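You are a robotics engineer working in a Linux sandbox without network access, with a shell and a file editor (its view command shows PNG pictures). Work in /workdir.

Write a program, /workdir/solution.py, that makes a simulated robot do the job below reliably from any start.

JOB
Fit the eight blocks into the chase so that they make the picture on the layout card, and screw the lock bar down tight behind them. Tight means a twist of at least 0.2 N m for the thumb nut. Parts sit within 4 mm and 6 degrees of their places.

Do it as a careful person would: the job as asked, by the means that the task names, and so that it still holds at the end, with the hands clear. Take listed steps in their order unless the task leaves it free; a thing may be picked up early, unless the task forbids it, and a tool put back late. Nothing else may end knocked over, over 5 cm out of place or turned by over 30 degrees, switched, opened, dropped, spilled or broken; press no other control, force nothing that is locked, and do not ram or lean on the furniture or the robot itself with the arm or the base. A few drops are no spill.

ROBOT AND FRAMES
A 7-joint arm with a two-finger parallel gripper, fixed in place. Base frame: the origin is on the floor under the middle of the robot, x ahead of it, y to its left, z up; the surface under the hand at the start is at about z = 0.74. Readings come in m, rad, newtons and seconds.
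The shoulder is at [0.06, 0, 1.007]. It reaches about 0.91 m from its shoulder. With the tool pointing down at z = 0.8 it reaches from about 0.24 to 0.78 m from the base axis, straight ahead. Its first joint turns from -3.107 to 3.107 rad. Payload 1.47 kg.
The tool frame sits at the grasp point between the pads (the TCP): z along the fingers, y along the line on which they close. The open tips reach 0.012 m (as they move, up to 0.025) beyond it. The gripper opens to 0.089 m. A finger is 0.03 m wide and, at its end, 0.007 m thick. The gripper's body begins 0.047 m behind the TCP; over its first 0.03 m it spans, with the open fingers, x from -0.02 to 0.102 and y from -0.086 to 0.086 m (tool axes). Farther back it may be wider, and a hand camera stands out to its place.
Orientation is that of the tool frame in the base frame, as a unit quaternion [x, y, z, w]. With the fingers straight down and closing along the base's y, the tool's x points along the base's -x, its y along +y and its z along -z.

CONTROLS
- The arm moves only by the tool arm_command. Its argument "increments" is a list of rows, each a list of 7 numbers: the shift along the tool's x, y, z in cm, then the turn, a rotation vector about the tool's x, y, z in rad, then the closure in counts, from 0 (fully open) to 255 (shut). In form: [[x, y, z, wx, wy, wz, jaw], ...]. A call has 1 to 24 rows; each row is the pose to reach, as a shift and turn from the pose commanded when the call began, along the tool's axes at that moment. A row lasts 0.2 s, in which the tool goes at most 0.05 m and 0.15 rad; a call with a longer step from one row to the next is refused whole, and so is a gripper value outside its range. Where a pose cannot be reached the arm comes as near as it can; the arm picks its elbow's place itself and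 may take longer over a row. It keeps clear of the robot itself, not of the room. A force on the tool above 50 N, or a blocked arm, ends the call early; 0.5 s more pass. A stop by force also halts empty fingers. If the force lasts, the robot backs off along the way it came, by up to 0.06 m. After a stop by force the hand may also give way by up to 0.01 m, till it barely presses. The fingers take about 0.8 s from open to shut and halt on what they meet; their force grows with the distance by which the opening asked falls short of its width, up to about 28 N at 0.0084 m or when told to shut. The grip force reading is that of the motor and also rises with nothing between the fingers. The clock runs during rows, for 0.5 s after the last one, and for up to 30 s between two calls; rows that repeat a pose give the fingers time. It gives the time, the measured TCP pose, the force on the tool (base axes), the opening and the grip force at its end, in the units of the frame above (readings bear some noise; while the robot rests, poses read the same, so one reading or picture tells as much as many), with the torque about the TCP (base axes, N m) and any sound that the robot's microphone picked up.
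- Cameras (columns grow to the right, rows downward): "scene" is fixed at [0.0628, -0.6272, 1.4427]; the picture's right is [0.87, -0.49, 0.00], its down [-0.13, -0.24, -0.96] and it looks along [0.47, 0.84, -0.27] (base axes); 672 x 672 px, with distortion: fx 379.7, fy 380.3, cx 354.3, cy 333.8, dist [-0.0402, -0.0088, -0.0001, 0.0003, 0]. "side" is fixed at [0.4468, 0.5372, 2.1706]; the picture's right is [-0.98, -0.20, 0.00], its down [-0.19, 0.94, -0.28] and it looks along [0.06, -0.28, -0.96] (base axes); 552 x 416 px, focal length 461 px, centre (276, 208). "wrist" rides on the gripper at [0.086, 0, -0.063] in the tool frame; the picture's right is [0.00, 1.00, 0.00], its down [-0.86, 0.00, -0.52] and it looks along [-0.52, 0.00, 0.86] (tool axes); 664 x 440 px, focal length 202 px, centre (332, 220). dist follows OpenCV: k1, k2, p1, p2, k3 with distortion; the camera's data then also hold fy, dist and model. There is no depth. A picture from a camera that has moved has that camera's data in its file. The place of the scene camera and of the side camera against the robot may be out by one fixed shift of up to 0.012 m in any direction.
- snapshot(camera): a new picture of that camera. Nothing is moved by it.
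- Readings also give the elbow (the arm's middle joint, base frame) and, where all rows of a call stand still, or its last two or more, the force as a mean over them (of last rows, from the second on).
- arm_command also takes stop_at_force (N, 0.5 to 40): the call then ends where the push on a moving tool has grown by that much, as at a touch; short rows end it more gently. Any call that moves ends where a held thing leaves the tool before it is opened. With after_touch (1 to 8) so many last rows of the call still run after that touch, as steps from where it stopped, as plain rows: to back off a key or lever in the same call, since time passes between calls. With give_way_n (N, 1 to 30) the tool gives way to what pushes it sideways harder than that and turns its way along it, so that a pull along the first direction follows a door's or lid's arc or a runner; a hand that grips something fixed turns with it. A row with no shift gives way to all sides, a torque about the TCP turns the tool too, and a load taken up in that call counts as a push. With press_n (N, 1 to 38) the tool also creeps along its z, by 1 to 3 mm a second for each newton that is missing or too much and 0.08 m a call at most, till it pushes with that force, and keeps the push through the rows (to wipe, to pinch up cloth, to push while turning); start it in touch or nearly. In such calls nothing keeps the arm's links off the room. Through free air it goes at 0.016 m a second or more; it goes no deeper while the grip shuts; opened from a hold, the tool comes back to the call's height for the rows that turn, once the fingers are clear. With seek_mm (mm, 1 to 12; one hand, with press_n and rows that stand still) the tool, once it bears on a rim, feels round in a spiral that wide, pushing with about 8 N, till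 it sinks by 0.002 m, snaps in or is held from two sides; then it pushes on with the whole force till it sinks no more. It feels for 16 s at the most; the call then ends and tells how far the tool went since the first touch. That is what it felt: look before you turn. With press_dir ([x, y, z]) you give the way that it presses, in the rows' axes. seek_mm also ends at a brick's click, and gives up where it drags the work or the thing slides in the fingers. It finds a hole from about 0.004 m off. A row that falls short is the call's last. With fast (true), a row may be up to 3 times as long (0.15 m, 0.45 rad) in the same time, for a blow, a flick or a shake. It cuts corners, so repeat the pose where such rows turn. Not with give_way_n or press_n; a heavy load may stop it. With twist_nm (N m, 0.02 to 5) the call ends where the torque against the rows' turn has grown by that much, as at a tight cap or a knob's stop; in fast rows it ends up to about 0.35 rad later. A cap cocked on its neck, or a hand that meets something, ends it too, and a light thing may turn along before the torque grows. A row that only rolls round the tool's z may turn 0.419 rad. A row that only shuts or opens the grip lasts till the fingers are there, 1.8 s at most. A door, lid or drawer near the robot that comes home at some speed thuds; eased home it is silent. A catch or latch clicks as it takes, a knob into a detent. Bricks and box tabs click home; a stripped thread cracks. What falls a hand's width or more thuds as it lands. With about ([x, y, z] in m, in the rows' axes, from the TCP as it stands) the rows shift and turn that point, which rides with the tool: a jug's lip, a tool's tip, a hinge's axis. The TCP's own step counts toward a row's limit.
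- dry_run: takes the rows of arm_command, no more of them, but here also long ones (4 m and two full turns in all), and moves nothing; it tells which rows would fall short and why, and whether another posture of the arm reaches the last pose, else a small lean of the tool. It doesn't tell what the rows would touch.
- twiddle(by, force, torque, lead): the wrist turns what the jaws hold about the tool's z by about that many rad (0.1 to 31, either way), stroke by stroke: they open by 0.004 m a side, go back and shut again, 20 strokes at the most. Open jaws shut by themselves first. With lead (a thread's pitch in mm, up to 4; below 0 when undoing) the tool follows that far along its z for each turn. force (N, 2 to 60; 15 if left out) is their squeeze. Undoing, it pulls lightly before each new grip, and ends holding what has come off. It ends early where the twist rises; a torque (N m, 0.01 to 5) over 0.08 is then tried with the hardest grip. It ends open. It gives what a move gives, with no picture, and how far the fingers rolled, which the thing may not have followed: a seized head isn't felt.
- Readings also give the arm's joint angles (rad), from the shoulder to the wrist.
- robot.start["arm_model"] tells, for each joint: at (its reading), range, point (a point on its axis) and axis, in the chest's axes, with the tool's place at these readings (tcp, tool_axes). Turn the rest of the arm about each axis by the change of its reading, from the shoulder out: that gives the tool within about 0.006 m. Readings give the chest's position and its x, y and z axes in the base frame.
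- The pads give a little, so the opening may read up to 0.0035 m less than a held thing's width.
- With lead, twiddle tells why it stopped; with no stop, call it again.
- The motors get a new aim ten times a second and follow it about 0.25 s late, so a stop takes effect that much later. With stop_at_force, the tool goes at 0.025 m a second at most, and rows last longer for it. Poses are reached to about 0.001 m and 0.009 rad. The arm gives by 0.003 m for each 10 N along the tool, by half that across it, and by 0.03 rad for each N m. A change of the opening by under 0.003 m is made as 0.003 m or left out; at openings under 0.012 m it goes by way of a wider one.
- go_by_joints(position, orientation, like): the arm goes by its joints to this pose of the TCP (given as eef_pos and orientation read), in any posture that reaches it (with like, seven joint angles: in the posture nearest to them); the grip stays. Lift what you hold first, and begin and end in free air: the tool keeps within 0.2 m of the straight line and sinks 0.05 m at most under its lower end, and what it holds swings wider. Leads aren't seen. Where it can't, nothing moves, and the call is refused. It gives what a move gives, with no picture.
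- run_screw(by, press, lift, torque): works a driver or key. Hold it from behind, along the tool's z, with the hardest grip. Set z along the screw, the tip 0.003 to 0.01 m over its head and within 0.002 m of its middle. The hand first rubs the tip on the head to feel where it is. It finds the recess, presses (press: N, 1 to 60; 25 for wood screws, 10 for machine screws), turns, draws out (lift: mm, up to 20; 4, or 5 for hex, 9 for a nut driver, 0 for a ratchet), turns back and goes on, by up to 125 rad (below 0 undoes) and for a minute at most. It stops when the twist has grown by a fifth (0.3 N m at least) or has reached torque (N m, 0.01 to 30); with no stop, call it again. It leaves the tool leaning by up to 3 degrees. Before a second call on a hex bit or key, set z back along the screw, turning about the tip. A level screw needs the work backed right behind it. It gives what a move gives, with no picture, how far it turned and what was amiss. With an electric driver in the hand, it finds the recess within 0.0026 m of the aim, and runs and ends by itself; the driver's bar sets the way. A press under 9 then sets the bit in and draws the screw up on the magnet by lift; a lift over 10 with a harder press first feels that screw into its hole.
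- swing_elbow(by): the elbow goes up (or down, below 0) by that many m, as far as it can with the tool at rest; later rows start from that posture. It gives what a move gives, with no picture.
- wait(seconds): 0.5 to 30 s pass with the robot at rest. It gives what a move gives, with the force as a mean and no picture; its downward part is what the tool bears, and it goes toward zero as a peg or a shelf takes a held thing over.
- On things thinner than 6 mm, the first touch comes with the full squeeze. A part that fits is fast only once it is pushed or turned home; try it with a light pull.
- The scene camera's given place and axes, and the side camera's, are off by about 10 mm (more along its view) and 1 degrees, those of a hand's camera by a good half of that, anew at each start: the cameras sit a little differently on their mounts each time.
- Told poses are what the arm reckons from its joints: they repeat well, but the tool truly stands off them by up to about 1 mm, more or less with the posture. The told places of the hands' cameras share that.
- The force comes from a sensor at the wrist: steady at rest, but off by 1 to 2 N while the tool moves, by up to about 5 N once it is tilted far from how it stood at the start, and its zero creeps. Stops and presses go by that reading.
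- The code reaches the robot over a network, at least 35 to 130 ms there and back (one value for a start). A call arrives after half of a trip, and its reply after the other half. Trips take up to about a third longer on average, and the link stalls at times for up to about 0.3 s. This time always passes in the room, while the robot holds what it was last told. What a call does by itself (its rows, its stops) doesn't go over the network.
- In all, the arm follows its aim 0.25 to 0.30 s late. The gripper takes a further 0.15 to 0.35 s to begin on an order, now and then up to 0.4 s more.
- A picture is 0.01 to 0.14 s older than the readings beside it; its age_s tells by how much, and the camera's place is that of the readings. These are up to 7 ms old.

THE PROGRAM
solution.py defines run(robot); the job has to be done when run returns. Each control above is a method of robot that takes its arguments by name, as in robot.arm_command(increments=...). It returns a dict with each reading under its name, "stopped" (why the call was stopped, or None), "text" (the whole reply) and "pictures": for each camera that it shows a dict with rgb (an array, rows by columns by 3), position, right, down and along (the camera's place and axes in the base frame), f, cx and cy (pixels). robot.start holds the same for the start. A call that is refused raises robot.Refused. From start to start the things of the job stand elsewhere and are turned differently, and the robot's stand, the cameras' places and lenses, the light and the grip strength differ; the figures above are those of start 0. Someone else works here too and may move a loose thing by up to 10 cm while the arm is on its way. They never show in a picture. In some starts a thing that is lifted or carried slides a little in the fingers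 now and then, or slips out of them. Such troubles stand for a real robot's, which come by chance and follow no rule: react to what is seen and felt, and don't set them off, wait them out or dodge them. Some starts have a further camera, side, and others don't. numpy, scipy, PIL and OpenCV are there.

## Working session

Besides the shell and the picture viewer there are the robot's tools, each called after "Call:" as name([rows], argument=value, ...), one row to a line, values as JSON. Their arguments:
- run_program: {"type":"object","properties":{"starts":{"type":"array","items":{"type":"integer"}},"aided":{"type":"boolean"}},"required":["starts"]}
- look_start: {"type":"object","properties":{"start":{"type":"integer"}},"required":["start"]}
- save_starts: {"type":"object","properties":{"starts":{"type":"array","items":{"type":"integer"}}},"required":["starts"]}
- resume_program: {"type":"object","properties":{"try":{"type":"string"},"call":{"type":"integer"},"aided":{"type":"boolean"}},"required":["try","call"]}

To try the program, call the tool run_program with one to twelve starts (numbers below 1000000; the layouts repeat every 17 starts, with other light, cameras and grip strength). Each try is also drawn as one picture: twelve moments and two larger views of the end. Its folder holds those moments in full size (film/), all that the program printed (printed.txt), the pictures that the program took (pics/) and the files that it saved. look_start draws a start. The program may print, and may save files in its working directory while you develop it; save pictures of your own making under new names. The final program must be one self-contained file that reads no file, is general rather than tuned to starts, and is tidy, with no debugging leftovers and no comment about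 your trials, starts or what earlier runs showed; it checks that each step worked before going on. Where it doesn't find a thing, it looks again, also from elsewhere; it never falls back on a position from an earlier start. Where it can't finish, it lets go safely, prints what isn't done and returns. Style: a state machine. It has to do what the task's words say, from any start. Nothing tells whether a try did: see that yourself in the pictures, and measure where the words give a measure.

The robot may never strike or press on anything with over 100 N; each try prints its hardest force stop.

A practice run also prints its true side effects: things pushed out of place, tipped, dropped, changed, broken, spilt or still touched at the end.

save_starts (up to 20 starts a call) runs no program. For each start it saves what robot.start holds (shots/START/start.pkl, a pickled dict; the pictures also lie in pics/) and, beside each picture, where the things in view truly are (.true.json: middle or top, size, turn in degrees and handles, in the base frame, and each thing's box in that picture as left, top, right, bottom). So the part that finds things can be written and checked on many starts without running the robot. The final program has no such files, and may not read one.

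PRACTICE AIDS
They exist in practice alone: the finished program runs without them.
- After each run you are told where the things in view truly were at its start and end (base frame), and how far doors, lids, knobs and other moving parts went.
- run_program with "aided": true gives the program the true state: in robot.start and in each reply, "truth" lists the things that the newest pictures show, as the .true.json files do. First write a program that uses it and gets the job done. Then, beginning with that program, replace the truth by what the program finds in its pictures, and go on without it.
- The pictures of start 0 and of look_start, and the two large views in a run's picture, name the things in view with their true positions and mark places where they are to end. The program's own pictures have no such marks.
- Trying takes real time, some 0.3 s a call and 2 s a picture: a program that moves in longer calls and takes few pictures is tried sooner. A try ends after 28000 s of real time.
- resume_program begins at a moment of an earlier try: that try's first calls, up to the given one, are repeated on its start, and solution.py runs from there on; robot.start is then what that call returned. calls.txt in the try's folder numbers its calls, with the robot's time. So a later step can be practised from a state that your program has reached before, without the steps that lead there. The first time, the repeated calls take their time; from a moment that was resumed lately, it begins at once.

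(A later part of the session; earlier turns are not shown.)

```bash
cd /workdir && cat src/10_head.py src/20_things.py src/50_arm.py
```

```text
"""Fit eight printing blocks into a chase and screw the lock bar down behind them.

Lengths are in metres and poses are 4 x 4 matrices. The chase frame has its origin on the
floor of the chase, at the middle of the closed end; y runs to the open end and z up.
"""
import itertools
from dataclasses import dataclass, replace
from functools import cached_property, lru_cache

import cv2
import numpy as np
from scipy.ndimage import gaussian_filter1d
from scipy.spatial import cKDTree
from scipy.spatial.transform import Rotation

MM = 0.001


class Trouble(Exception):
    """A step did not go as meant; the state machine looks again and goes on from there."""


# --------------------------------------------------------------------------- poses

def shift(x=0.0, y=0.0, z=0.0, yaw=0.0):
    c, s = np.cos(yaw), np.sin(yaw)
    return np.array([[c, -s, 0, x], [s, c, 0, y], [0, 0, 1, z], [0, 0, 0, 1.0]])


def rigid(axes, origin):
    pose = np.eye(4)
    pose[:3, :3], pose[:3, 3] = axes, origin
    return pose


def nudge(six):
    """The pose made of a shift and a rotation vector."""
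    return rigid(cv2.Rodrigues(np.array(six[3:6], float))[0], six[:3])


def six_of(pose):
    return np.r_[pose[:3, 3], Rotation.from_matrix(pose[:3, :3]).as_rotvec()]


def inverse(pose):
    return rigid(pose[:3, :3].T, -pose[:3, :3].T @ pose[:3, 3])


def carry(pose, points):
    return np.asarray(points) @ pose[:3, :3].T + pose[:3, 3]


def yaw_of(pose):
    return np.arctan2(pose[1, 0], pose[0, 0])


def tilt_of(pose):
    return np.arccos(np.clip(pose[2, 2], -1, 1))


def wrap(angle):
    return (angle + np.pi) % (2 * np.pi) - np.pi


def direction(angle):
    return np.stack([np.cos(angle), np.sin(angle)], -1)


def between(a, b, share):
    """The pose a share of the straight way from a to b."""
    return a @ nudge(share * six_of(inverse(a) @ b))


def raised(pose, by):
    return shift(z=by) @ pose


def at_height(pose, z):
    return raised(pose, z - pose[2, 3])


def apart(a, b):
    """Level distance between two poses."""
    return np.linalg.norm(a[:2, 3] - b[:2, 3])


def box_edges(box, spacing):
    """Points along the twelve edges of a box."""
    points = []
    for axis in range(3):
        spans = list(box)
        spans[axis] = np.linspace(*box[axis], int((box[axis, 1] - box[axis, 0]) / spacing) + 2)
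        points.append(np.stack(np.meshgrid(*spans), -1).reshape(-1, 3))
    return np.vstack(points)


def box_distance(points, boxes):
    """Distance of each point from each box ((x0, x1), (y0, y1), ...); below 0 inside it."""
    out = np.maximum(boxes[..., 0] - points[:, None], points[:, None] - boxes[..., 1])
    return np.linalg.norm(np.maximum(out, 0), axis=-1) + np.minimum(out.max(-1), 0)


def mm_boxes(*boxes):
    return np.array(boxes, float) * MM


# --------------------------------------------------------------------------- the things

TABLE = 0.74
CELL = 26 * MM
UNDERSIZE = 0.2 * MM
BLOCK_TOP = 21.9 * MM
RELIEF_TOP = 23.3 * MM
BAR_TOP = 12 * MM
NUT_TOP = 23 * MM
NUT_WIDTH = 25.6 * MM
KNURL = np.pi / 6
PLATE = 10 * MM
WALL_TOP = 10 * MM
INNER = 65.6 * MM
STUD_TOP = 24 * MM
THREAD_START = 6 * MM
STUDS = np.array([[-44, 153.2], [44, 153.2]]) * MM
NUT_PROFILE = np.array([[3, 0], [7.6, 0], [7.6, 13], [12.4, 13], [12.4, 23], [3, 23]]) * MM

PLATE_BOXES = mm_boxes(((-99.5, 99.5), (-15.8, 173), (-10, 0)))
WALL_BOXES = mm_boxes(((-79.6, -65.6), (-14, 165), (0, 10)), ((65.6, 79.6), (-14, 165), (0, 10)),
                      ((-79.6, 79.6), (-14, 0), (0, 10)))
STUD_BOXES = mm_boxes(*[((x - 3, x + 3), (y - 3, y + 3), (0, 24)) for x, y in STUDS / MM])
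BOLT_BOXES = mm_boxes(*[((x - 5, x + 5), (y - 5, y + 5), (0, 3))
                        for x in (-89, 89) for y in (-5, 162)])
CHASE_BOXES = np.vstack([PLATE_BOXES, WALL_BOXES, STUD_BOXES, BOLT_BOXES])

# The card's frame lies at the middle of its lower edge; its face leans back from there.
CARD_FACE = nudge([0, 0, 0, np.radians(62), 0, 0])
CARD_BOXES = mm_boxes(((-210, 210), (0, 300), (-20, 0)), ((-210, 210), (70, 250), (-45, 0)),
                      ((-210, 210), (85, 180), (-100, 0)), ((-210, 210), (85, 115), (-170, 0)))

# The forme as the layout card draws it, with the lock bar at the top.
LAYOUT = ("HHHQQ",
          "HZZQQ",
          "ZZBBB",
          "LLLBC",
          "SSTCC")

# Its picture, in millimetres and degrees.
# Flower: ink, middle, radii of heart, petal root and petal tip, half width, petal directions.
FLOWERS = (("purple", (-16.9, 86.0), 7.2, 9.6, 42.5, 8.7,
            (13.8, 56.3, 103.2, 147.6, 189.1, 235.9, 279.1, 322.9)),
           ("pink", (46, 112), 3.4, 4.6, 16.9, 5.1, (26.8, 103.3, 174.9, 243.2, 317.5)),
           ("blue", (-45, 18), 2.9, 4.3, 15.7, 3.8, (2.0, 57.5, 123.1, 179.9, 241.3, 299.7)))
DOTS = (("blue", (20, 123), 3.5), ("orange", (-57, 45), 3.5), ("pink", (55, 32), 4.5))
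LEAVES = (((-34.9, 33.4), (-6.5, 32.4), 5.6), ((-20.1, 7.5), (2.3, 14.7), 4.4),
          ((13.2, 8.4), (56.9, 14.2), 8.2), ((25.0, 41.7), (45.5, 22.6), 5.4),
          ((39.1, 62.1), (60.5, 73.8), 4.7))
STEMS = (((12.7, 2.1), (-1.5, 28.4), (-7.4, 46.0)),
         ((2.7, 25.2), (19.4, 39.3), (35.8, 61.6), (45.5, 95.2)))
PETAL = ((0, 0.06), (0.25, 0.56), (0.5, 0.95), (0.68, 0.99), (0.82, 0.8), (0.93, 0.52), (1, 0.13))
LEAF = ((0, 0.17), (0.15, 0.71), (0.32, 0.93), (0.5, 1), (0.68, 0.94), (0.85, 0.64), (1, 0.14))

# Colours as they look once the camera is balanced on the table top.
PAINTS = {"table": (70, 120, 120), "cream": (183, 187, 155), "wood": (80, 72, 48),
          "purple": (93, 71, 153), "pink": (185, 90, 130), "blue": (58, 108, 170),
          "green": (60, 124, 76), "orange": (185, 145, 55), "red": (153, 73, 64),
          "steel": (150, 170, 175), "dark": (52, 60, 62), "paper": (185, 205, 193),
          "brass": (115, 100, 41), "gleam": (215, 215, 115), "tan": (175, 150, 100)}
BARE = ("table", "steel", "dark", "paper")
BRASSY = ("brass", "gleam", "orange", "cream", "wood", "tan")

# The kinds of surface, each with the paints that it may show.
SURFACES = {"bare": BARE, "wood": ("wood", "tan", "brass"), "cream": ("cream", "gleam"),
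            "brass": ("brass", "gleam", "orange"),
            **{ink: (ink,) for ink in ("purple", "pink", "blue", "green", "orange", "red")}}


def blade(root, tip, half_width, profile):
    """The anticlockwise outline of a petal, leaf or piece of stem."""
    axis = np.subtract(tip, root)
    along, width = np.array(profile).T[:, :, None]
    aside = width * half_width * np.array([-axis[1], axis[0]]) / np.linalg.norm(axis)
    return np.vstack([root + along * axis - aside, (root + along * axis + aside)[::-1]])


def disc(middle, radius, count=12):
    return middle + radius * direction(np.arange(count) * 2 * np.pi / count)


def make_picture():
    """The picture as (ink, outline in the chase frame) pairs."""
    shapes = [(ink, disc(middle, radius)) for ink, middle, radius in DOTS]
    for ink, middle, heart, root, tip, half_width, angles in FLOWERS:
        shapes.append(("orange", disc(middle, heart)))
        shapes += [(ink, blade(middle + root * way, middle + tip * way, half_width, PETAL))
                   for way in direction(np.radians(angles))]
    shapes += [("green", blade(*leaf, LEAF)) for leaf in LEAVES]
    shapes += [("green", blade(start, end, 1.6, ((0, 1), (1, 1))))
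               for stem in STEMS for start, end in zip(stem, stem[1:])]
    return [(ink, outline * MM) for ink, outline in shapes]


PICTURE = make_picture()


def ink_at(points, margin=0.0):
    """The paint that the picture has at, or within a margin of, points of the chase frame."""
    paints = np.full(len(points), "cream", object)
    for ink, outline in PICTURE:
        contour = np.float32(outline / MM)
        paints[[cv2.pointPolygonTest(contour, point, True) > -margin / MM
                for point in (points[:, :2] / MM).tolist()]] = ink
    return paints


# --------------------------------------------------------------------------- how things look
# A mark is a point on an edge of a thing. Its colour channel drops where the edge is crossed
# outward. An upright wall shows its foot when it faces the camera and its top when it does not;
# a height of NaN leaves the mark out in that case. A rim borders on what lies behind the thing.
# A pattern lists, for a thing seen from above, (weight, points, paints expected there).

MARK = np.dtype([("point", float, 3), ("foot", float), ("along", float, 3),
                 ("outward", float, 3), ("channel", float, 3), ("rim", bool)])
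WARMTH = np.array([1.0, 0.0, -1.0])
REDNESS = np.array([1.0, -0.8, 0.0])
UNTEAL = np.array([1.0, -0.5, -0.5])
DARKNESS = -np.ones(3) / 3
ANY_CONTRAST = np.zeros(3)
SURROUND = ("table", "wood", "dark", "steel")


def line_marks(start, end, top, foot, channel, rim=True, spacing=2 * MM):
    """Marks on a level edge that has the thing on its left."""
    way = np.subtract(end, start)
    length = np.linalg.norm(way)
    marks = np.zeros(int(round(length / spacing)), MARK)
    share = (np.arange(len(marks))[:, None] + 0.5) / max(len(marks), 1)
    marks["point"][:, :2], marks["point"][:, 2] = start + share * way, top
    marks["along"], marks["outward"] = np.r_[way, 0] / length, np.r_[way[1], -way[0], 0] / length
    marks["foot"], marks["channel"], marks["rim"] = foot, channel, rim
    return marks


def loop_marks(outline, *rest, **options):
    return np.concatenate([line_marks(start, end, *rest, **options)
                           for start, end in zip(outline, np.roll(outline, -1, 0))])


def lattice(x, y, spacing):
    """Points that fill a rectangle."""
    x, y = (np.linspace(*span, max(1, int(round((span[1] - span[0]) / spacing)) + 1))
            for span in (x, y))
    return np.stack(np.meshgrid(x, y), -1).reshape(-1, 2)


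def chase_marks():
    edges = [((-60, -0.2), (60, -0.2), np.nan, 0, DARKNESS, -1),
             ((-60, -13.7), (60, -13.7), WALL_TOP, np.nan, UNTEAL, 1),
             ((-35, 173), (35, 173), 0, np.nan, UNTEAL, -1)]
    for side in (-1, 1):
        edges += [((side * 99.4, -10), (side * 99.4, 168), 0, np.nan, UNTEAL, side),
                  ((side * 79.4, 15), (side * 79.4, 145), WALL_TOP, 0, DARKNESS, side),
                  ((side * 65.8, 8), (side * 65.8, 160), np.nan, 0, DARKNESS, -side)]
    return np.concatenate([line_marks(*np.array([a, b])[::way] * MM, *rest, spacing=4 * MM)
                           for a, b, *rest, way in edges])


def card_marks():
    """The lower part of the card's outline, in the frame of its face."""
    outline = np.array([[-0.21, 0.05], [-0.21, 0], [0.21, 0], [0.21, 0.05]])
    return np.concatenate([line_marks(start, end, 0, 0, np.array([1.0, -0.3, -0.3]),
                                      spacing=np.linalg.norm(end - start) / 20)
                           for start, end in zip(outline, outline[1:])])


def strips(*rectangles, spacing):
    return np.vstack([lattice(x, y, spacing) for x, y in rectangles]) * MM


CHASE_MARKS = chase_marks()
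CARD_MARKS = card_marks()
CHASE_PATTERN = [
    (2, strips(((-73, -73), (0, 155)), ((73, 73), (0, 155)), ((-60, 60), (-7, -7)), spacing=10),
     ("dark",)),
    (1, strips(((-52, 52), (15, 135)), ((-90, -90), (10, 150)), ((90, 90), (10, 150)),
               spacing=25), ("steel", "paper")),
    (1, strips(((-52, 52), (166, 166)), spacing=10), ("steel", "paper")),
    (2, strips(((-110, -110), (-10, 170)), ((110, 110), (-10, 170)), ((-90, 90), (-27, -27)),
               ((-90, 90), (184, 184)), spacing=15), ("table",))]
CARD_PATTERN = [
    (2, strips(((-200, 200), (8, 8)), spacing=12), ("paper", "steel", "cream")),
    (1, strips(((-200, 200), (-10, -10)), spacing=12), ("table",)),
    (1, strips(((-250, -226), (4, 4)), ((226, 250), (4, 4)), spacing=6), ("table",))]


@dataclass(eq=False)
class Part:
    """A loose part. Its own frame has the origin under it and the chase's axes when home.

    A tumbled part does not stand level on the table or in the chase. A lost part has no pose,
    but may have a trail: the spot where it is to be looked for first. A suspect part seems to
    be in its place, but is to be taken up and seated again. A nut's bite is the yaw of the hand
    at which the fingers hold its knurl best.
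    """
    name: str
    kind: str
    home: np.ndarray
    boxes: np.ndarray
    marks: np.ndarray
    pattern: list
    face: float
    pose: np.ndarray = None
    trail: np.ndarray = None
    tumbled: bool = False
    fitted: bool = False
    suspect: bool = False
    tries: int = 0
    pushes: int = 0
    bite: float = 0.0

    def found_at(self, pose, tumbled=False):
        self.pose, self.tumbled, self.trail = pose, tumbled, None

    def lose(self):
        if self.pose is not None:
            self.pose, self.trail = None, self.pose[:2, 3]
        self.fitted = self.tumbled = False

    @cached_property
    def corners(self):
        """Points along the edges of the part."""
        if self.kind == "nut":
            return np.vstack([np.c_[disc(np.zeros(2), radius, 16), np.full(16, z)]
                              for radius, z in NUT_PROFILE])
        return np.unique(body_points(self.boxes, 9 * MM), axis=0)

    def lowest(self, pose):
        return carry(pose, self.corners)[:, 2].min()


def body_points(boxes, spacing=0.013):
    return np.vstack([box_edges(box, spacing) for box in boxes])


def footprint_distance(points, boxes):
    return box_distance(points[:, :2], boxes[:, :2]).min(1)


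def surround(boxes):
    """Points a little way outside a thing's footprint."""
    span = np.stack([boxes[:, :2, 0].min(0) - 4 * MM, boxes[:, :2, 1].max(0) + 4 * MM], 1)
    points = lattice(*span, 4.5 * MM)
    return points[np.abs(footprint_distance(points, boxes) - 4.5 * MM) < 2.3 * MM]


def make_block(letter, name):
    cells = {(column, 4 - row) for row, line in enumerate(LAYOUT)
             for column, mark in enumerate(line) if mark == letter}
    middle = (np.min(list(cells), 0) + np.max(list(cells), 0)) / 2
    home = shift((middle[0] - 2) * CELL, (middle[1] + 0.5) * CELL)
    boxes, rim = [], []
    for cell in sorted(cells):
        centre = (cell - middle) * CELL
        box = np.vstack([centre[:, None] + CELL * np.array([-0.5, 0.5]), [0, BLOCK_TOP]])
        for axis, sign in ((0, -1), (0, 1), (1, -1), (1, 1)):
            normal = np.eye(2, dtype=int)[axis] * sign
            if tuple(cell + normal) not in cells:
                box[axis, (sign + 1) // 2] -= sign * UNDERSIZE
                side = centre + normal * (CELL / 2 - UNDERSIZE)
                half = np.array([-normal[1], normal[0]]) * (CELL / 2 - MM)
                rim.append(line_marks(side - half, side + half, BLOCK_TOP, 0, WARMTH,
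                                      spacing=3 * MM))
        boxes.append(box)
    boxes, rim = np.array(boxes), np.concatenate(rim)
    rim["point"][ink_at(carry(home, rim["point"]), 2 * MM) != "cream", 2] = np.nan
    inked = []
    for ink, outline in PICTURE:
        channel = np.subtract(PAINTS[ink], PAINTS["cream"])
        inked.append(loop_marks(outline - home[:2, 3], RELIEF_TOP, BLOCK_TOP,
< truncated lines 378-456 >
...t("right thumb nut", STUDS[1])])


# --------------------------------------------------------------------------- the gripper

FULL_GAP = 0.0888
DOWN = np.diag([1.0, -1, -1, 1])
PALM_BOXES = mm_boxes(((-38, 38), (-60, 60), (-180, -47)))
HAND_BOXES = np.vstack([PALM_BOXES, mm_boxes(
    ((-52, 52), (-52, 52), (-320, -150)), ((-57, -30), (-28, 28), (-128, -86)),
    ((60, 105), (-24, 24), (-100, -47)), ((30, 70), (-14, 14), (-135, -80)))])


def tip_reach(gap):
    """How far the finger tips stand beyond the TCP: the fingers swing on parallel links."""
    return np.sqrt(0.055 ** 2 - (gap / 2 - 0.009) ** 2) - 0.0299


def finger_boxes(gap):
    tip = tip_reach(gap)
    return np.array([[[-0.015, 0.015], sorted([side * gap / 2, side * (gap / 2 + thick)]),
                      [tip - start, tip - end]] for side in (-1, 1)
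                     for thick, start, end in ((0.007, 0.008, 0.0), (0.0127, 0.045, 0.0075),
                                               (0.036, 0.08, 0.04))])


@lru_cache(maxsize=None)
def hand_points(gap_mm):
    """Points on the outside of the whole hand, close together on the finger tips."""
    knuckles = 63 + 0.27 * gap_mm
    boxes = np.vstack([finger_boxes(gap_mm * MM), HAND_BOXES,
                       mm_boxes(((-20, 20), (-knuckles, knuckles), (-110, -47)))])
    return np.vstack([box_edges(box, 4 * MM if box[2, 1] > 0.01 else 0.025) for box in boxes])


def tips_at(point, yaw, gap, lean=0.0):
    """The tool pose that puts the finger tips at a point, with the camera on the side of yaw."""
    return shift(*point, yaw) @ nudge([0, 0, 0, 0, lean, 0]) @ DOWN @ shift(z=-tip_reach(gap))


@dataclass
class Grip:
    """A way to hold a part: the tool's pose in the part's frame and the gap when shut.

    A rough grip serves only to fetch a part out of a tight spot; the part may turn in it.
    """
    tool: np.ndarray
    width: float
    cost: float
    opening: float = 0.0
    set_back: float = 0.0
    rough: bool = False

    @property
    def lean(self):
        return np.arctan2(-self.tool[2, 0], -self.tool[2, 2])


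def pinches(boxes):
    """The (middle, camera side, width, cost) of pinches on two opposite walls of some boxes."""
    balance = boxes[:, :2].mean((0, 2))
    for axis in (0, 1):
        across, along = boxes[:, axis], boxes[:, 1 - axis]
        for place in np.arange(along.mean(1).min() - 6 * MM, along.mean(1).max() + 7 * MM, 2 * MM):
            near = (along[:, 0] < place + 17 * MM) & (along[:, 1] > place - 17 * MM)
            low, high = across[near].min(), across[near].max()
            pad = place + np.arange(-14.5, 15) * MM
            under = (along[:, :1] <= pad) & (pad <= along[:, 1:])
            faced = (under[across[:, 0] < low + MM].any(0) & under[across[:, 1] > high - MM].any(0))
            if faced.sum() >= min(19, np.ptp(along) / MM - 1):
                middle = np.roll([(low + high) / 2, place], axis)
                cost = 0.3 * abs(place - balance[1 - axis]) + (30 - faced.sum()) * MM
                for side in (0.5, 1.5):
                    yield middle, (side + axis / 2) * np.pi, high - low, cost


@lru_cache(maxsize=None)
def grips_of(part, leans):
    """The grips on a part in which the hand leans by given angles about its closing line."""
    if part.kind == "nut":
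        ways = [(np.zeros(2), yaw, NUT_WIDTH, 0.0) for yaw in np.arange(24) * np.pi / 12]
    else:
        ways = list(pinches(part.boxes if part.kind == "block" else part.boxes[1:]))
    height = {"block": 12.5, "bar": 19, "nut": 8}[part.kind] * MM
    skin, grips = skin_of(part, 5 * MM)[0], []
    for (middle, yaw, width, cost), lean in itertools.product(ways, leans):
        hand = np.vstack([finger_boxes(width + MM), HAND_BOXES])
        for rise in {0.0, min(15 * abs(np.sin(lean)), 3.2) * MM}:
            tool = tips_at([*middle, height + rise], yaw, width, lean)
            if box_distance(carry(inverse(tool), skin), hand).min() > 0:
                grips.append(Grip(tool, width, cost + rise + 0.2 * abs(lean)))
    return tuple(grips)


def grips_turned(part, axes, rough=False):
    """The grips in which the tool has given axes in the part's frame, or is rolled a half turn."""
    x, y, z = (skin_of(part, 2 * MM)[0] @ axes).T
    step, least = (3, 3) if part.kind == "nut" else (5, 8)
    for middle in x.mean() + np.arange(-45, 46, step) * MM:
        across = 15 * MM - np.abs(x - middle)
        for tip in z[across > -2 * MM].min(initial=1.0) + np.arange(8, 27, step) * MM:
            inset = np.minimum(across, tip - z)
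            under = y[inset > -2 * MM]
            if tip > z.min() + 0.06 or not 0.01 < np.ptp(under) < 0.08:
                continue
            left, right = ((x + 1j * z)[(inset > 2 * MM) & (np.abs(y - face) < 0.03 * MM)]
                           for face in (under.min(), under.max()))
            faced = np.sum((np.abs(left[:, None] - right) < 1.9 * MM).any(1))
            if rough or faced >= least:
                width = np.ptp(under)
                point = [middle, under.min() + width / 2, tip - tip_reach(width)]
                lever = np.hypot(middle - x.mean(), tip - 8 * MM - z.mean())
                for roll in (0, np.pi):
                    yield Grip(rigid(axes, axes @ point) @ shift(yaw=roll), width,
                               lever + (0 if rough else 0.08 * least / faced), rough=rough)


def grips_all_round(part):
    """Grips from every side, for a part that may lie any way up."""
    step = 20 if part.kind == "nut" else 90
    closings = [shift(yaw=yaw) for yaw in np.radians(range(0, 180, step))]
    return [grip for closing in closings + [nudge([0, 0, 0, np.pi / 2, 0, 0])]
            for lean in np.radians(range(0, 360, 15))
            for grip in grips_turned(part, (closing @ nudge([0, 0, 0, 0, lean, 0]))[:3, :3])]


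def rough_grips(part):
    """Grips from above, near the middle of a part as it lies, whatever faces they meet."""
    tools = [inverse(part.pose) @ tips_at([0, 0, 0], yaw, 0.0, lean)
             for yaw in np.radians(range(0, 180, 6)) for lean in (0, 0.3, -0.3, 0.6, -0.6)]
    return [grip for tool in tools for grip in grips_turned(part, tool[:3, :3], rough=True)
            if grip.cost < 0.9 * np.abs(part.boxes[:, :2]).max()]


# --------------------------------------------------------------------------- the arm

class Chain:
    """The arm's kinematics, for postures that keep the elbow over the line to the hand."""

    def __init__(self, start):
        model = start["arm_model"]
        chest = rigid(np.array(start["chest axes"]).T, start["chest position"])
        self.at = np.array(model["at"])
        self.range = np.array(model["range"])
        self.points = carry(chest, model["point"])
        self.axes = np.array(model["axis"]) @ chest[:3, :3].T
        self.axes /= np.linalg.norm(self.axes, axis=1, keepdims=True)
        axes = Rotation.from_matrix(np.array(model["tool_axes"]).T).as_matrix()
        self.tool = chest @ rigid(axes, model["tcp"])
        self.shoulder = self.points[1]

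    def polar(self, pose):
        """A tool pose as distance, bearing, height, twist of the wrist and two angles of lean."""
        x, y = pose[:2, 3] - self.shoulder[:2]
        upright = shift(yaw=-np.arctan2(y, x)) @ pose @ DOWN
        lean = np.cross([0, 0, 1], upright[:3, 2]) / np.sinc(tilt_of(upright) / np.pi)
        twist = yaw_of(nudge([0, 0, 0, *-lean]) @ upright)
        return np.array([np.hypot(x, y), np.arctan2(y, x), pose[2, 3], twist, *lean[:2]])

    def posed(self, polar):
        distance, bearing, height, twist, *lean = polar
        return (shift(*self.shoulder[:2], 0, bearing) @ nudge([distance, 0, height, *lean, 0])
                @ shift(yaw=twist) @ DOWN)

    def sweep(self, start, goal, step):
        """Poses, a row apart, on the way round the shoulder between two polar poses."""
        way = np.abs(goal - start)
        length = np.linalg.norm([way[0], way[1] * max(start[0], goal[0]), way[2]])
        turn = abs((goal - start)[[1, 3]].sum()) + np.linalg.norm(way[4:]) + 0.5 * way[1]
        count = int(max(length / step, turn / 0.12)) + 1
        return [self.posed(start + (goal - start) * (row + 1) / count) for row in range(count)]

    def forward(self, joints):
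        """The tool pose and the point and axis of each joint."""
        turns = Rotation.from_rotvec(self.axes * (joints - self.at)[:, None]).as_matrix()
        link, points, axes = np.eye(4), [], []
        for turn, point, axis in zip(turns, self.points, self.axes):
            points.append(link[:3, :3] @ point + link[:3, 3])
            axes.append(link[:3, :3] @ axis)
            link = link @ rigid(turn, point - turn @ point)
        return link @ self.tool, np.array(points), np.array(axes)

    def solve(self, pose):
        """Joint angles that reach a pose with ease and keep the wrist off the table, or None."""
        _, bearing, _, twist, _, _ = self.polar(pose)
        joints = np.array([bearing, 0.3, 0, 1.9, 0, 0.95, -twist])
        for _ in range(25):
            tool, points, axes = self.forward(joints)
            turn = cv2.Rodrigues(pose[:3, :3] @ tool[:3, :3].T)[0].ravel()
            error = np.r_[pose[:3, 3] - tool[:3, 3], 0.3 * turn]
            if np.abs(error).max() < 1e-4:
                joints[6] = wrap(joints[6])
                room = np.minimum(joints - self.range[:, 0], self.range[:, 1] - joints)
                easy = room.min() > 0.1 and joints[3] > 0.72
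                return joints if easy and points[3:, 2].min() > TABLE + 0.115 else None
            slopes = np.vstack([np.cross(axes, tool[:3, 3] - points).T, 0.3 * axes.T])
            slopes[:, 2] = 0
            step = slopes.T @ np.linalg.solve(slopes @ slopes.T + 1e-5 * np.eye(6), error)
            joints = joints + step * min(1, 0.4 / np.abs(step).max())
        return None


JAW_GAPS = np.array([0, 7.9, 16.1, 22.8, 32.9, 43.9, 54.0, 67.9, 78.0, 88.8]) * MM
JAW_COUNTS = np.array([255, 230, 210, 190, 160, 130, 100, 60, 30, 0])


class Arm:
    """Moves in base-frame poses, on top of the robot's relative rows."""

    def __init__(self, robot):
        self.robot = robot
        self.chain = Chain(robot.start)
        self.note(robot.start)
        self.aim, self.idle = self.tool, self.force
        self.camera = carry(inverse(self.tool), robot.start["pictures"]["wrist"]["position"])
        self.jaw = int(np.interp(self.gap, JAW_GAPS, JAW_COUNTS))

    def note(self, reply):
        self.reply = reply
        self.tool = rigid(Rotation.from_quat(reply["orientation"]).as_matrix(), reply["eef_pos"])
        self.gap = reply["finger_gap"]
        self.joints = np.array(reply["joint angles"])
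        self.force = np.array(reply["force"])
        self.twist = reply["moment"][2]

    def follow(self, poses, **options):
        """Go through poses, a row each. Tells whether the last one was reached."""
        for first in range(0, len(poses), 24):
            batch = np.array([self.aim] + list(poses[first:first + 24]))
            rows = [np.r_[six_of(inverse(self.aim) @ pose) * [100, 100, 100, 1, 1, 1]].tolist()
                    + [self.jaw] for pose in batch[1:]]
            self.note(self.robot.arm_command(increments=rows, **options))
            miss = six_of(inverse(self.tool) @ batch[-1]) * [1, 1, 1, 0.1, 0.1, 0.1]
            if self.reply["stopped"] or np.abs(miss).max() > 6 * MM:
                self.aim = self.tool
                return False
            free = np.abs(self.force * [1, 1, 0.6]).max() < 1.5
            self.aim = between(batch[-1], self.tool, 0.2 * free)
        return True

    def way_to(self, goal, step=0.02):
        """Poses, a row apart, on the straight way to a goal."""
        way = six_of(inverse(self.aim) @ goal)
        count = int(max(np.linalg.norm(way[:3]) / step, np.linalg.norm(way[3:]) / 0.12)) + 1
        return [between(self.aim, goal, (row + 1) / count) for row in range(count)]

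    def line(self, goal, step=0.02, **options):
        return self.follow(self.way_to(goal, step), **options)

    def feel(self, goal, force=3.0, step=2 * MM):
        """Move slowly toward a goal. Tells whether something was met on the way."""
        return not self.line(goal, step, stop_at_force=force)

    def seek(self):
        """Press down lightly and feel round in a small spiral till the tool sinks."""
        self.follow([self.aim] * 2, press_n=8, seek_mm=3)
        self.aim = self.tool
        self.relax()

    def relax(self):
        """Give way till no level push is left: parts that are let go under load spring apart."""
        for _ in range(6):
            push = (self.force - self.idle)[:2]
            if np.linalg.norm(push) < 0.8:
                return
            self.follow([shift(*np.clip(0.5 * push, -2, 2) * MM) @ self.aim])

    def settle(self, goal, tolerance=0.45 * MM):
        """Go to a goal in free air and trim away what the motors' steps leave over."""
        self.line(goal, 0.01)
        self.idle = self.force
        for _ in range(5):
            miss = six_of(inverse(self.tool) @ goal)
            if np.abs(miss * [1, 1, 0.6, 0.06, 0.06, 0.08]).max() < tolerance:
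                return
            aim = self.aim @ nudge(0.7 * miss)
            self.follow([aim])
            self.aim = aim

    def roll(self, angle, step, **options):
        """Turn about the tool's z. Tells whether the turn went all the way."""
        count = int(abs(angle) / step) + 1
        return self.follow([self.aim @ shift(yaw=angle * (row + 1) / count)
                            for row in range(count)], **options)

    def open_to(self, gap):
        self.jaw = int(round(np.interp(gap, JAW_GAPS, JAW_COUNTS)))
        self.work_fingers()

    def work_fingers(self):
        self.note(self.robot.arm_command(increments=[[0, 0, 0, 0, 0, 0, self.jaw]]))

    def raise_elbow(self):
        """Undo the elbow's drift to one side: the arm's small errors depend on its posture."""
        if abs(self.joints[2]) > 0.7:
            self.note(self.robot.swing_elbow(by=0.3))

    def jump(self, goal):
        """Go by the joints to a goal in free air, ending with the elbow up."""
        joints = self.chain.solve(goal)
        self.note(self.robot.go_by_joints(
            position=goal[:3, 3].tolist(), like=joints.tolist(),
            orientation=Rotation.from_matrix(goal[:3, :3]).as_quat().tolist()))
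        self.aim = self.tool if self.reply["stopped"] else goal
        return not self.reply["stopped"]

    def snapshot(self, eye):
        """A view of the hand camera, taken once the arm is at rest."""
        for _ in range(3):
            view = View(self.robot.snapshot(camera="wrist")["pictures"]["wrist"],
                        self.tool, self.gap, eye)
            if np.linalg.norm(view.told[:3, 3] - carry(self.tool, self.camera)) < 0.4 * MM:
                break
            self.note(self.robot.wait(seconds=0.5))
        return view
```

```bash
cd /workdir && cat src/70_job.py | sed -n 1,330p
```

```text
# --------------------------------------------------------------------------- the job

SURVEY_HEIGHT = 1.07
MOST_TRIES = 60
MOST_TROUBLES = 40
SEATED, TIGHT, FIRM = 0.12, 0.2, 0.33  # twists on a thumb nut, N m
TWIST_STEP = 0.025
NUT_CHECKS = 3

# Place of the finger tips in the chase frame, yaw and lean of the hand.
CALIBRATION_VIEWS = (((0, 0.03, 0.09), np.pi / 2, -0.45), ((0, 0.04, 0.05), np.pi / 2, 0),
                     ((-0.01, 0.07, 0.05), 0, 0), ((0.05, 0.07, 0.07), 0, -0.45),
                     ((0.01, 0.07, 0.05), np.pi, 0), ((-0.05, 0.07, 0.07), np.pi, -0.45))


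class Job:
    """The state machine: each state is a method that returns the next one."""

    def __init__(self, robot):
        self.arm = Arm(robot)
        self.chain = self.arm.chain
        self.world = World()
        self.planner = Planner(self.world, self.chain)
        self.part = None
        self.grip = None
        self.aside = False
        self.hold = None
        self.searches = 0
        self.doubt = False
        self.trim = np.zeros(2)
        self.checks = []

    def run(self):
        state, troubles = self.locate, []
        while state is not None:
            try:
                state = state()
            except (Trouble, self.arm.robot.Refused) as trouble:
                print(f"Trouble: {trouble}")
                troubles.append(str(trouble))
                hopeless = len(troubles) > MOST_TROUBLES or troubles.count(troubles[-1]) > 10
                state = self.finish if hopeless else self.recover

    # Moving and looking

    def look(self):
        return self.arm.snapshot(self.world.eye)

    def holding(self):
        return self.hold is not None and abs(self.arm.gap - self.grip.width) < 5 * MM

    def check_hold(self):
        if self.hold is not None and not self.holding():
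            raise Trouble(f"the {self.part.name} slipped out of the fingers")

    def go(self, poses):
        arrived = self.arm.follow(poses + poses[-1:])
        self.check_hold()
        if not arrived:
            raise Trouble(f"the arm fell short of its goal ({self.arm.reply['stopped']})")

    def straight(self, goal, step=0.02):
        self.go(self.arm.way_to(goal, step))

    def travel(self, goal):
        held = cargo = None
        if self.hold is not None:
            held, cargo = self.part, carry(self.hold, self.part.corners)
        self.arm.raise_elbow()
        self.go(self.planner.route(self.arm.aim, goal, self.arm.gap, held, cargo))

    def feel(self, goal, force=3.0):
        met = self.arm.feel(goal, force)
        self.check_hold()
        return met

    def rise(self):
        """Go straight up till the finger tips, and what they hold, pass over everything."""
        lowest = carry(self.arm.tool, hand_points(round(self.arm.gap / MM)))[:, 2].min()
        if self.hold is not None:
            lowest = min(lowest, self.part.lowest(self.arm.tool @ self.hold))
        short = self.world.table + CARRY_HEIGHT - lowest
        if short > 3 * MM:
            self.straight(raised(self.arm.aim, short), 0.008)

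    def station(self, bearing, distance=0.5, height=SURVEY_HEIGHT):
        return self.chain.posed([distance, bearing, height, 0, 0, -0.45])

    def chase_bearing(self):
        return self.chain.polar(self.world.chase @ DOWN)[1]

    # States

    def locate(self):
        """Find the chase and the card from high up."""
        arm, world, views = self.arm, self.world, []
        arm.line(at_height(arm.aim, max(arm.aim[2, 3], SURVEY_HEIGHT + 0.02)))
        first = self.chain.polar(arm.aim)[1]
        arm.jump(self.station(first, 0.42, SURVEY_HEIGHT + 0.02))

        def view_from(bearing):
            self.go(self.chain.sweep(self.chain.polar(arm.aim),
                                     self.chain.polar(self.station(bearing, 0.46)), FREE_STEP))
            views.append(self.look())

        for turn in (0, 0.5, -0.5, -1.0, 1.0, 1.5, -1.5):
            view_from(first + turn)
            world.eye.balance(views[0])
            world.find_chase(views, arm.tool[:2, 3])
            if world.chase is not None:
                break
        else:
            raise Trouble("the chase was not found")
        for turn in (-0.55, 0.55, 0):
            view_from(self.chase_bearing() + turn)
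        world.eye.balance(views[-1])
        world.calibrate(views, 0.2 * MM)
        world.find_card(views)
        if world.card is None:
            raise Trouble("the layout card was not found")
        self.overview = views
        return self.calibrate

    def calibrate(self):
        """See the chase from several sides, to learn how the camera sits on the hand."""
        world, views = self.world, list(self.overview)
        for point, yaw, lean in CALIBRATION_VIEWS:
            tool = world.chase @ tips_at(point, yaw, FULL_GAP, lean)
            if world.room(tool, FULL_GAP) > 0.01 and self.chain.solve(tool) is not None:
                self.travel(tool)
                views.append(self.look())
        if not (world.calibrate(views, 3 * MM) and world.calibrate(views, 3 * MM)):
            raise Trouble("the views of the chase disagree")
        world.find_card(self.overview)
        world.search(world.parts, self.overview, world.chase[:2, 3], 0.65, 1.25)
        return self.choose

    def survey(self):
        """Look over the table for the parts whose places are not known."""
        world = self.world
        self.searches += 1
        distance, height = ((0.46, SURVEY_HEIGHT), (0.4, 0.95), (0.58, 1.0))[self.searches % 3]
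        views = []
        for turn in (0, 0.5, 1.0, -0.5, -1.0):
            tool = self.station(self.chase_bearing() + turn, distance, height)
            if world.room(tool, self.arm.gap) > 0.015:
                self.travel(tool)
                views.append(self.look())
                lost = [part for part in world.loose() if part.pose is None]
                world.search(lost, views, world.chase[:2, 3], 0.65, 1.25)
                if self.part.pose is not None:
                    return self.choose
        spots, signs = likely_spots(world, [Clues(view, world) for view in views],
                                    world.chase[:2, 3], 0.6)
        signs[np.linalg.norm(spots - self.chain.shoulder, axis=1) > 0.85] = 0
        if signs.max() > 0.3:
            self.part.trail = spots[signs.argmax(), :2]
        return self.choose

    def hunt(self):
        """Look closely, from several sides, for a lost part that may lie any way up."""
        arm, world, views = self.arm, self.world, []
        trail, self.part.trail = self.part.trail, None

        def view_from(tool):
            self.travel(tool)
            arm.open_to(FULL_GAP)
            views.append(self.look())
            world.observe(views[-1], self.part, forget=False)

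        def turn_to(tool):
            return abs(self.chain.polar(tool)[3] - self.chain.polar(arm.aim)[3])

        def likeliest(clues):
            spots, signs = likely_spots(world, clues, trail, 0.14)
            signs = signs - 2 * np.linalg.norm(spots[:, :2] - trail, axis=1)
            return spots[signs.argmax(), :2]

        view_from(min(self.planner.lookouts(trail), key=turn_to))
        tools = self.planner.lookouts(likeliest([Clues(views[0], world)]))
        for tool in sorted([tools[0], tools[len(tools) // 2], tools[-1]], key=turn_to):
            view_from(tool)
        clues = [Clues(view, world) for view in views]
        spot = likeliest(clues)
        finds = [(*Tumble(world, part, clues, spot).solve(), part)
                 for part in world.parts if part.pose is None]
        _, share, pose, part = max(finds, key=lambda find: find[0])
        if share > 0.15:
            self.part.trail = trail
            world.adopt(part, pose, views)
        return self.choose

    def choose(self):
        """Find what is lost and clear what is in the way; then go on with the next part."""
        world, planner, loose = self.world, self.planner, self.world.loose()
        if not loose:
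            return self.check_nuts
        self.part = part = loose[0]
        strays = [other for other in loose if other.pose is not None and not world.on_stud(other)
                  and (other.tumbled or other is not part and world.in_chase(other)
                       and not world.in_place(other))]
        if part.pose is not None and not strays:
            if planner.pusher(part) is not None:
                return self.push_home
            if world.in_place(part) and part.kind != "nut" and not part.suspect:
                part.fitted = True
                return self.choose
        part.tries += 1
        if part.tries > MOST_TRIES:
            return self.finish
        for self.part in loose:
            if self.part.pose is None and self.part.trail is not None:
                return self.hunt
        self.part = part
        if part.pose is None:
            return self.survey
        if not strays and self.doubt and not world.locked():
            return self.review
        if not strays and world.on_stud(part) and not part.suspect:
            return self.reach_nut
        strays = strays or [other for other in loose[1:]
                            if world.in_chase(other) and not world.on_stud(other)][-1:]
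        self.grip = None if strays else planner.pick(part, part.pose, planner.fitting_grips(part))
        self.aside = self.grip is None
        if self.aside:
            uppermost = max(strays, key=lambda one: one.pose[2, 3], default=part)
            self.part, self.grip = planner.clearing(uppermost)
        return self.approach

    def approach(self):
        """Hover over the part and see that it, and the room around it, are as planned."""
        part, planned = self.part, self.part.pose
        self.travel(self.planner.hover(part, planned, self.grip))
        self.arm.open_to(self.grip.opening)
        if part not in self.world.observe(self.look()) and not part.tumbled:
            part.lose()
            return self.choose
        if part.kind == "nut" and not part.tumbled:
            part.pose = shift(*part.pose[:3, 3], yaw_of(planned))
        if (apart(part.pose, planned) > 0.01 or abs(wrap(yaw_of(part.pose) - yaw_of(planned))) > 0.2
                or not self.planner.workable(part, part.pose, self.grip, self.grip.opening)):
            return self.choose
        return self.grasp

    def grasp(self):
        arm, world, part, grip = self.arm, self.world, self.part, self.grip
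        tool = part.pose @ grip.tool
        self.straight(self.planner.hover(part, part.pose, grip))
        if not arm.feel(tool, 4.0, 4 * MM):
            arm.settle(tool, 0.7 * MM)
        elif not part.tumbled or arm.tool[2, 3] > tool[2, 3] + 3 * MM:
            raise Trouble(f"the fingers met something on the way down to the {part.name}")
        if not part.tumbled:
            fit = world.trace_part(self.look(), part, part.pose, 2 * MM)
            if fit.agreement < 0.65 or apart(fit.pose, part.pose) > 2.5 * MM:
                raise Trouble(f"the {part.name} has been moved")
        arm.open_to(0)
        if grip.rough:
            grip.width = max(arm.gap, 0.014)
        if abs(arm.gap - grip.width) > 3.5 * MM:
            raise Trouble(f"the fingers did not shut on the {part.name}")
        if part.tumbled:
            part.pose = arm.tool @ inverse(grip.tool)
        else:
            part.pose = world.trace_part(self.look(), part, fit.pose, 2 * MM).pose
        part.fitted, part.suspect, part.pushes = False, False, 0
        self.hold = inverse(arm.tool) @ part.pose
        return self.lift

    def lift(self):
        """Raise the part. In the chase it might be held fast, so it is tried with a light pull."""
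        arm, part = self.arm, self.part
        if self.world.in_chase(part) and self.feel(raised(arm.aim, 14 * MM), 7.0):
            self.hold = None
            raise Trouble(f"the {part.name} is stuck")
        self.straight(self.planner.lifted(part, part.pose) @ inverse(self.hold), 0.008)
        return self.set_aside if self.aside else self.bring

    def see_hold(self, view):
        """Measure how the held part sits in the fingers; it can slide and swing between them."""
        part, before = self.part, self.hold
        pivot = shift(z=tip_reach(self.grip.width) - 5 * MM)
        bodies = self.world.surroundings(part)

        def fit_from(start, slide, reaches):
            return fit_marks(view, lambda x: view.tool @ pivot @ nudge(x) @ inverse(pivot) @ start,
                             (slide, 0.1 * MM, 3 * MM, 0.003, 0.02, 0.003), part.marks, reaches,
                             **bodies)

        fit = fit_from(before, 0.4 * MM, (3, 2, 1.5))
        if fit.agreement < 0.88:
            fits = [fit_from(pivot @ nudge([x, 0, z, 0, swing, 0]) @ inverse(pivot) @ before,
                             2 * MM, (6, 3, 1.5, 1.5))
                    for x in (0, -4 * MM, 4 * MM) for z in (0, 5 * MM)
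                    for swing in (0, -0.15, 0.15)]
            best = max(fits, key=lambda one: one.agreement)
            fit = best if best.agreement > fit.agreement + 0.06 else fit
        if fit.agreement < 0.65:
            return False
        self.hold = inverse(view.tool) @ fit.pose
        part.pose = fit.pose
        return True

    def bring(self):
        """Carry the part over its place and see there how it sits in the fingers."""
        world, part = self.world, self.part
        if part.kind == "nut":
            yaw = np.mean(self.planner.stroke(part))
            self.hold = self.hold @ shift(yaw=yaw_of(inverse(self.hold)) - yaw)
        goal = self.planner.lifted(part, self.planner.goal(part, self.grip))
        self.travel(goal @ inverse(self.hold))
        view = self.look()
        if not self.see_hold(view):
            return self.set_aside
        world.observe(view, part)
        if abs(replace(self.grip, tool=inverse(self.hold)).lean - self.grip.lean) > 0.1:
            return self.set_aside
        return {"block": self.seat_block, "bar": self.seat_bar, "nut": self.start_nut}[part.kind]

    def held_at(self, x, y, z):
        """The tool pose that has the held part at an offset from its place in the chase."""
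        return self.world.chase @ shift(x, y, z) @ self.part.home @ inverse(self.hold)

    def held_offset(self):
        return (inverse(self.world.chase @ self.part.home) @ self.arm.tool @ self.hold)[:3, 3]

    def slide(self, way, force):
        """Move along the chase's axes till something is met, and ease off again."""
```

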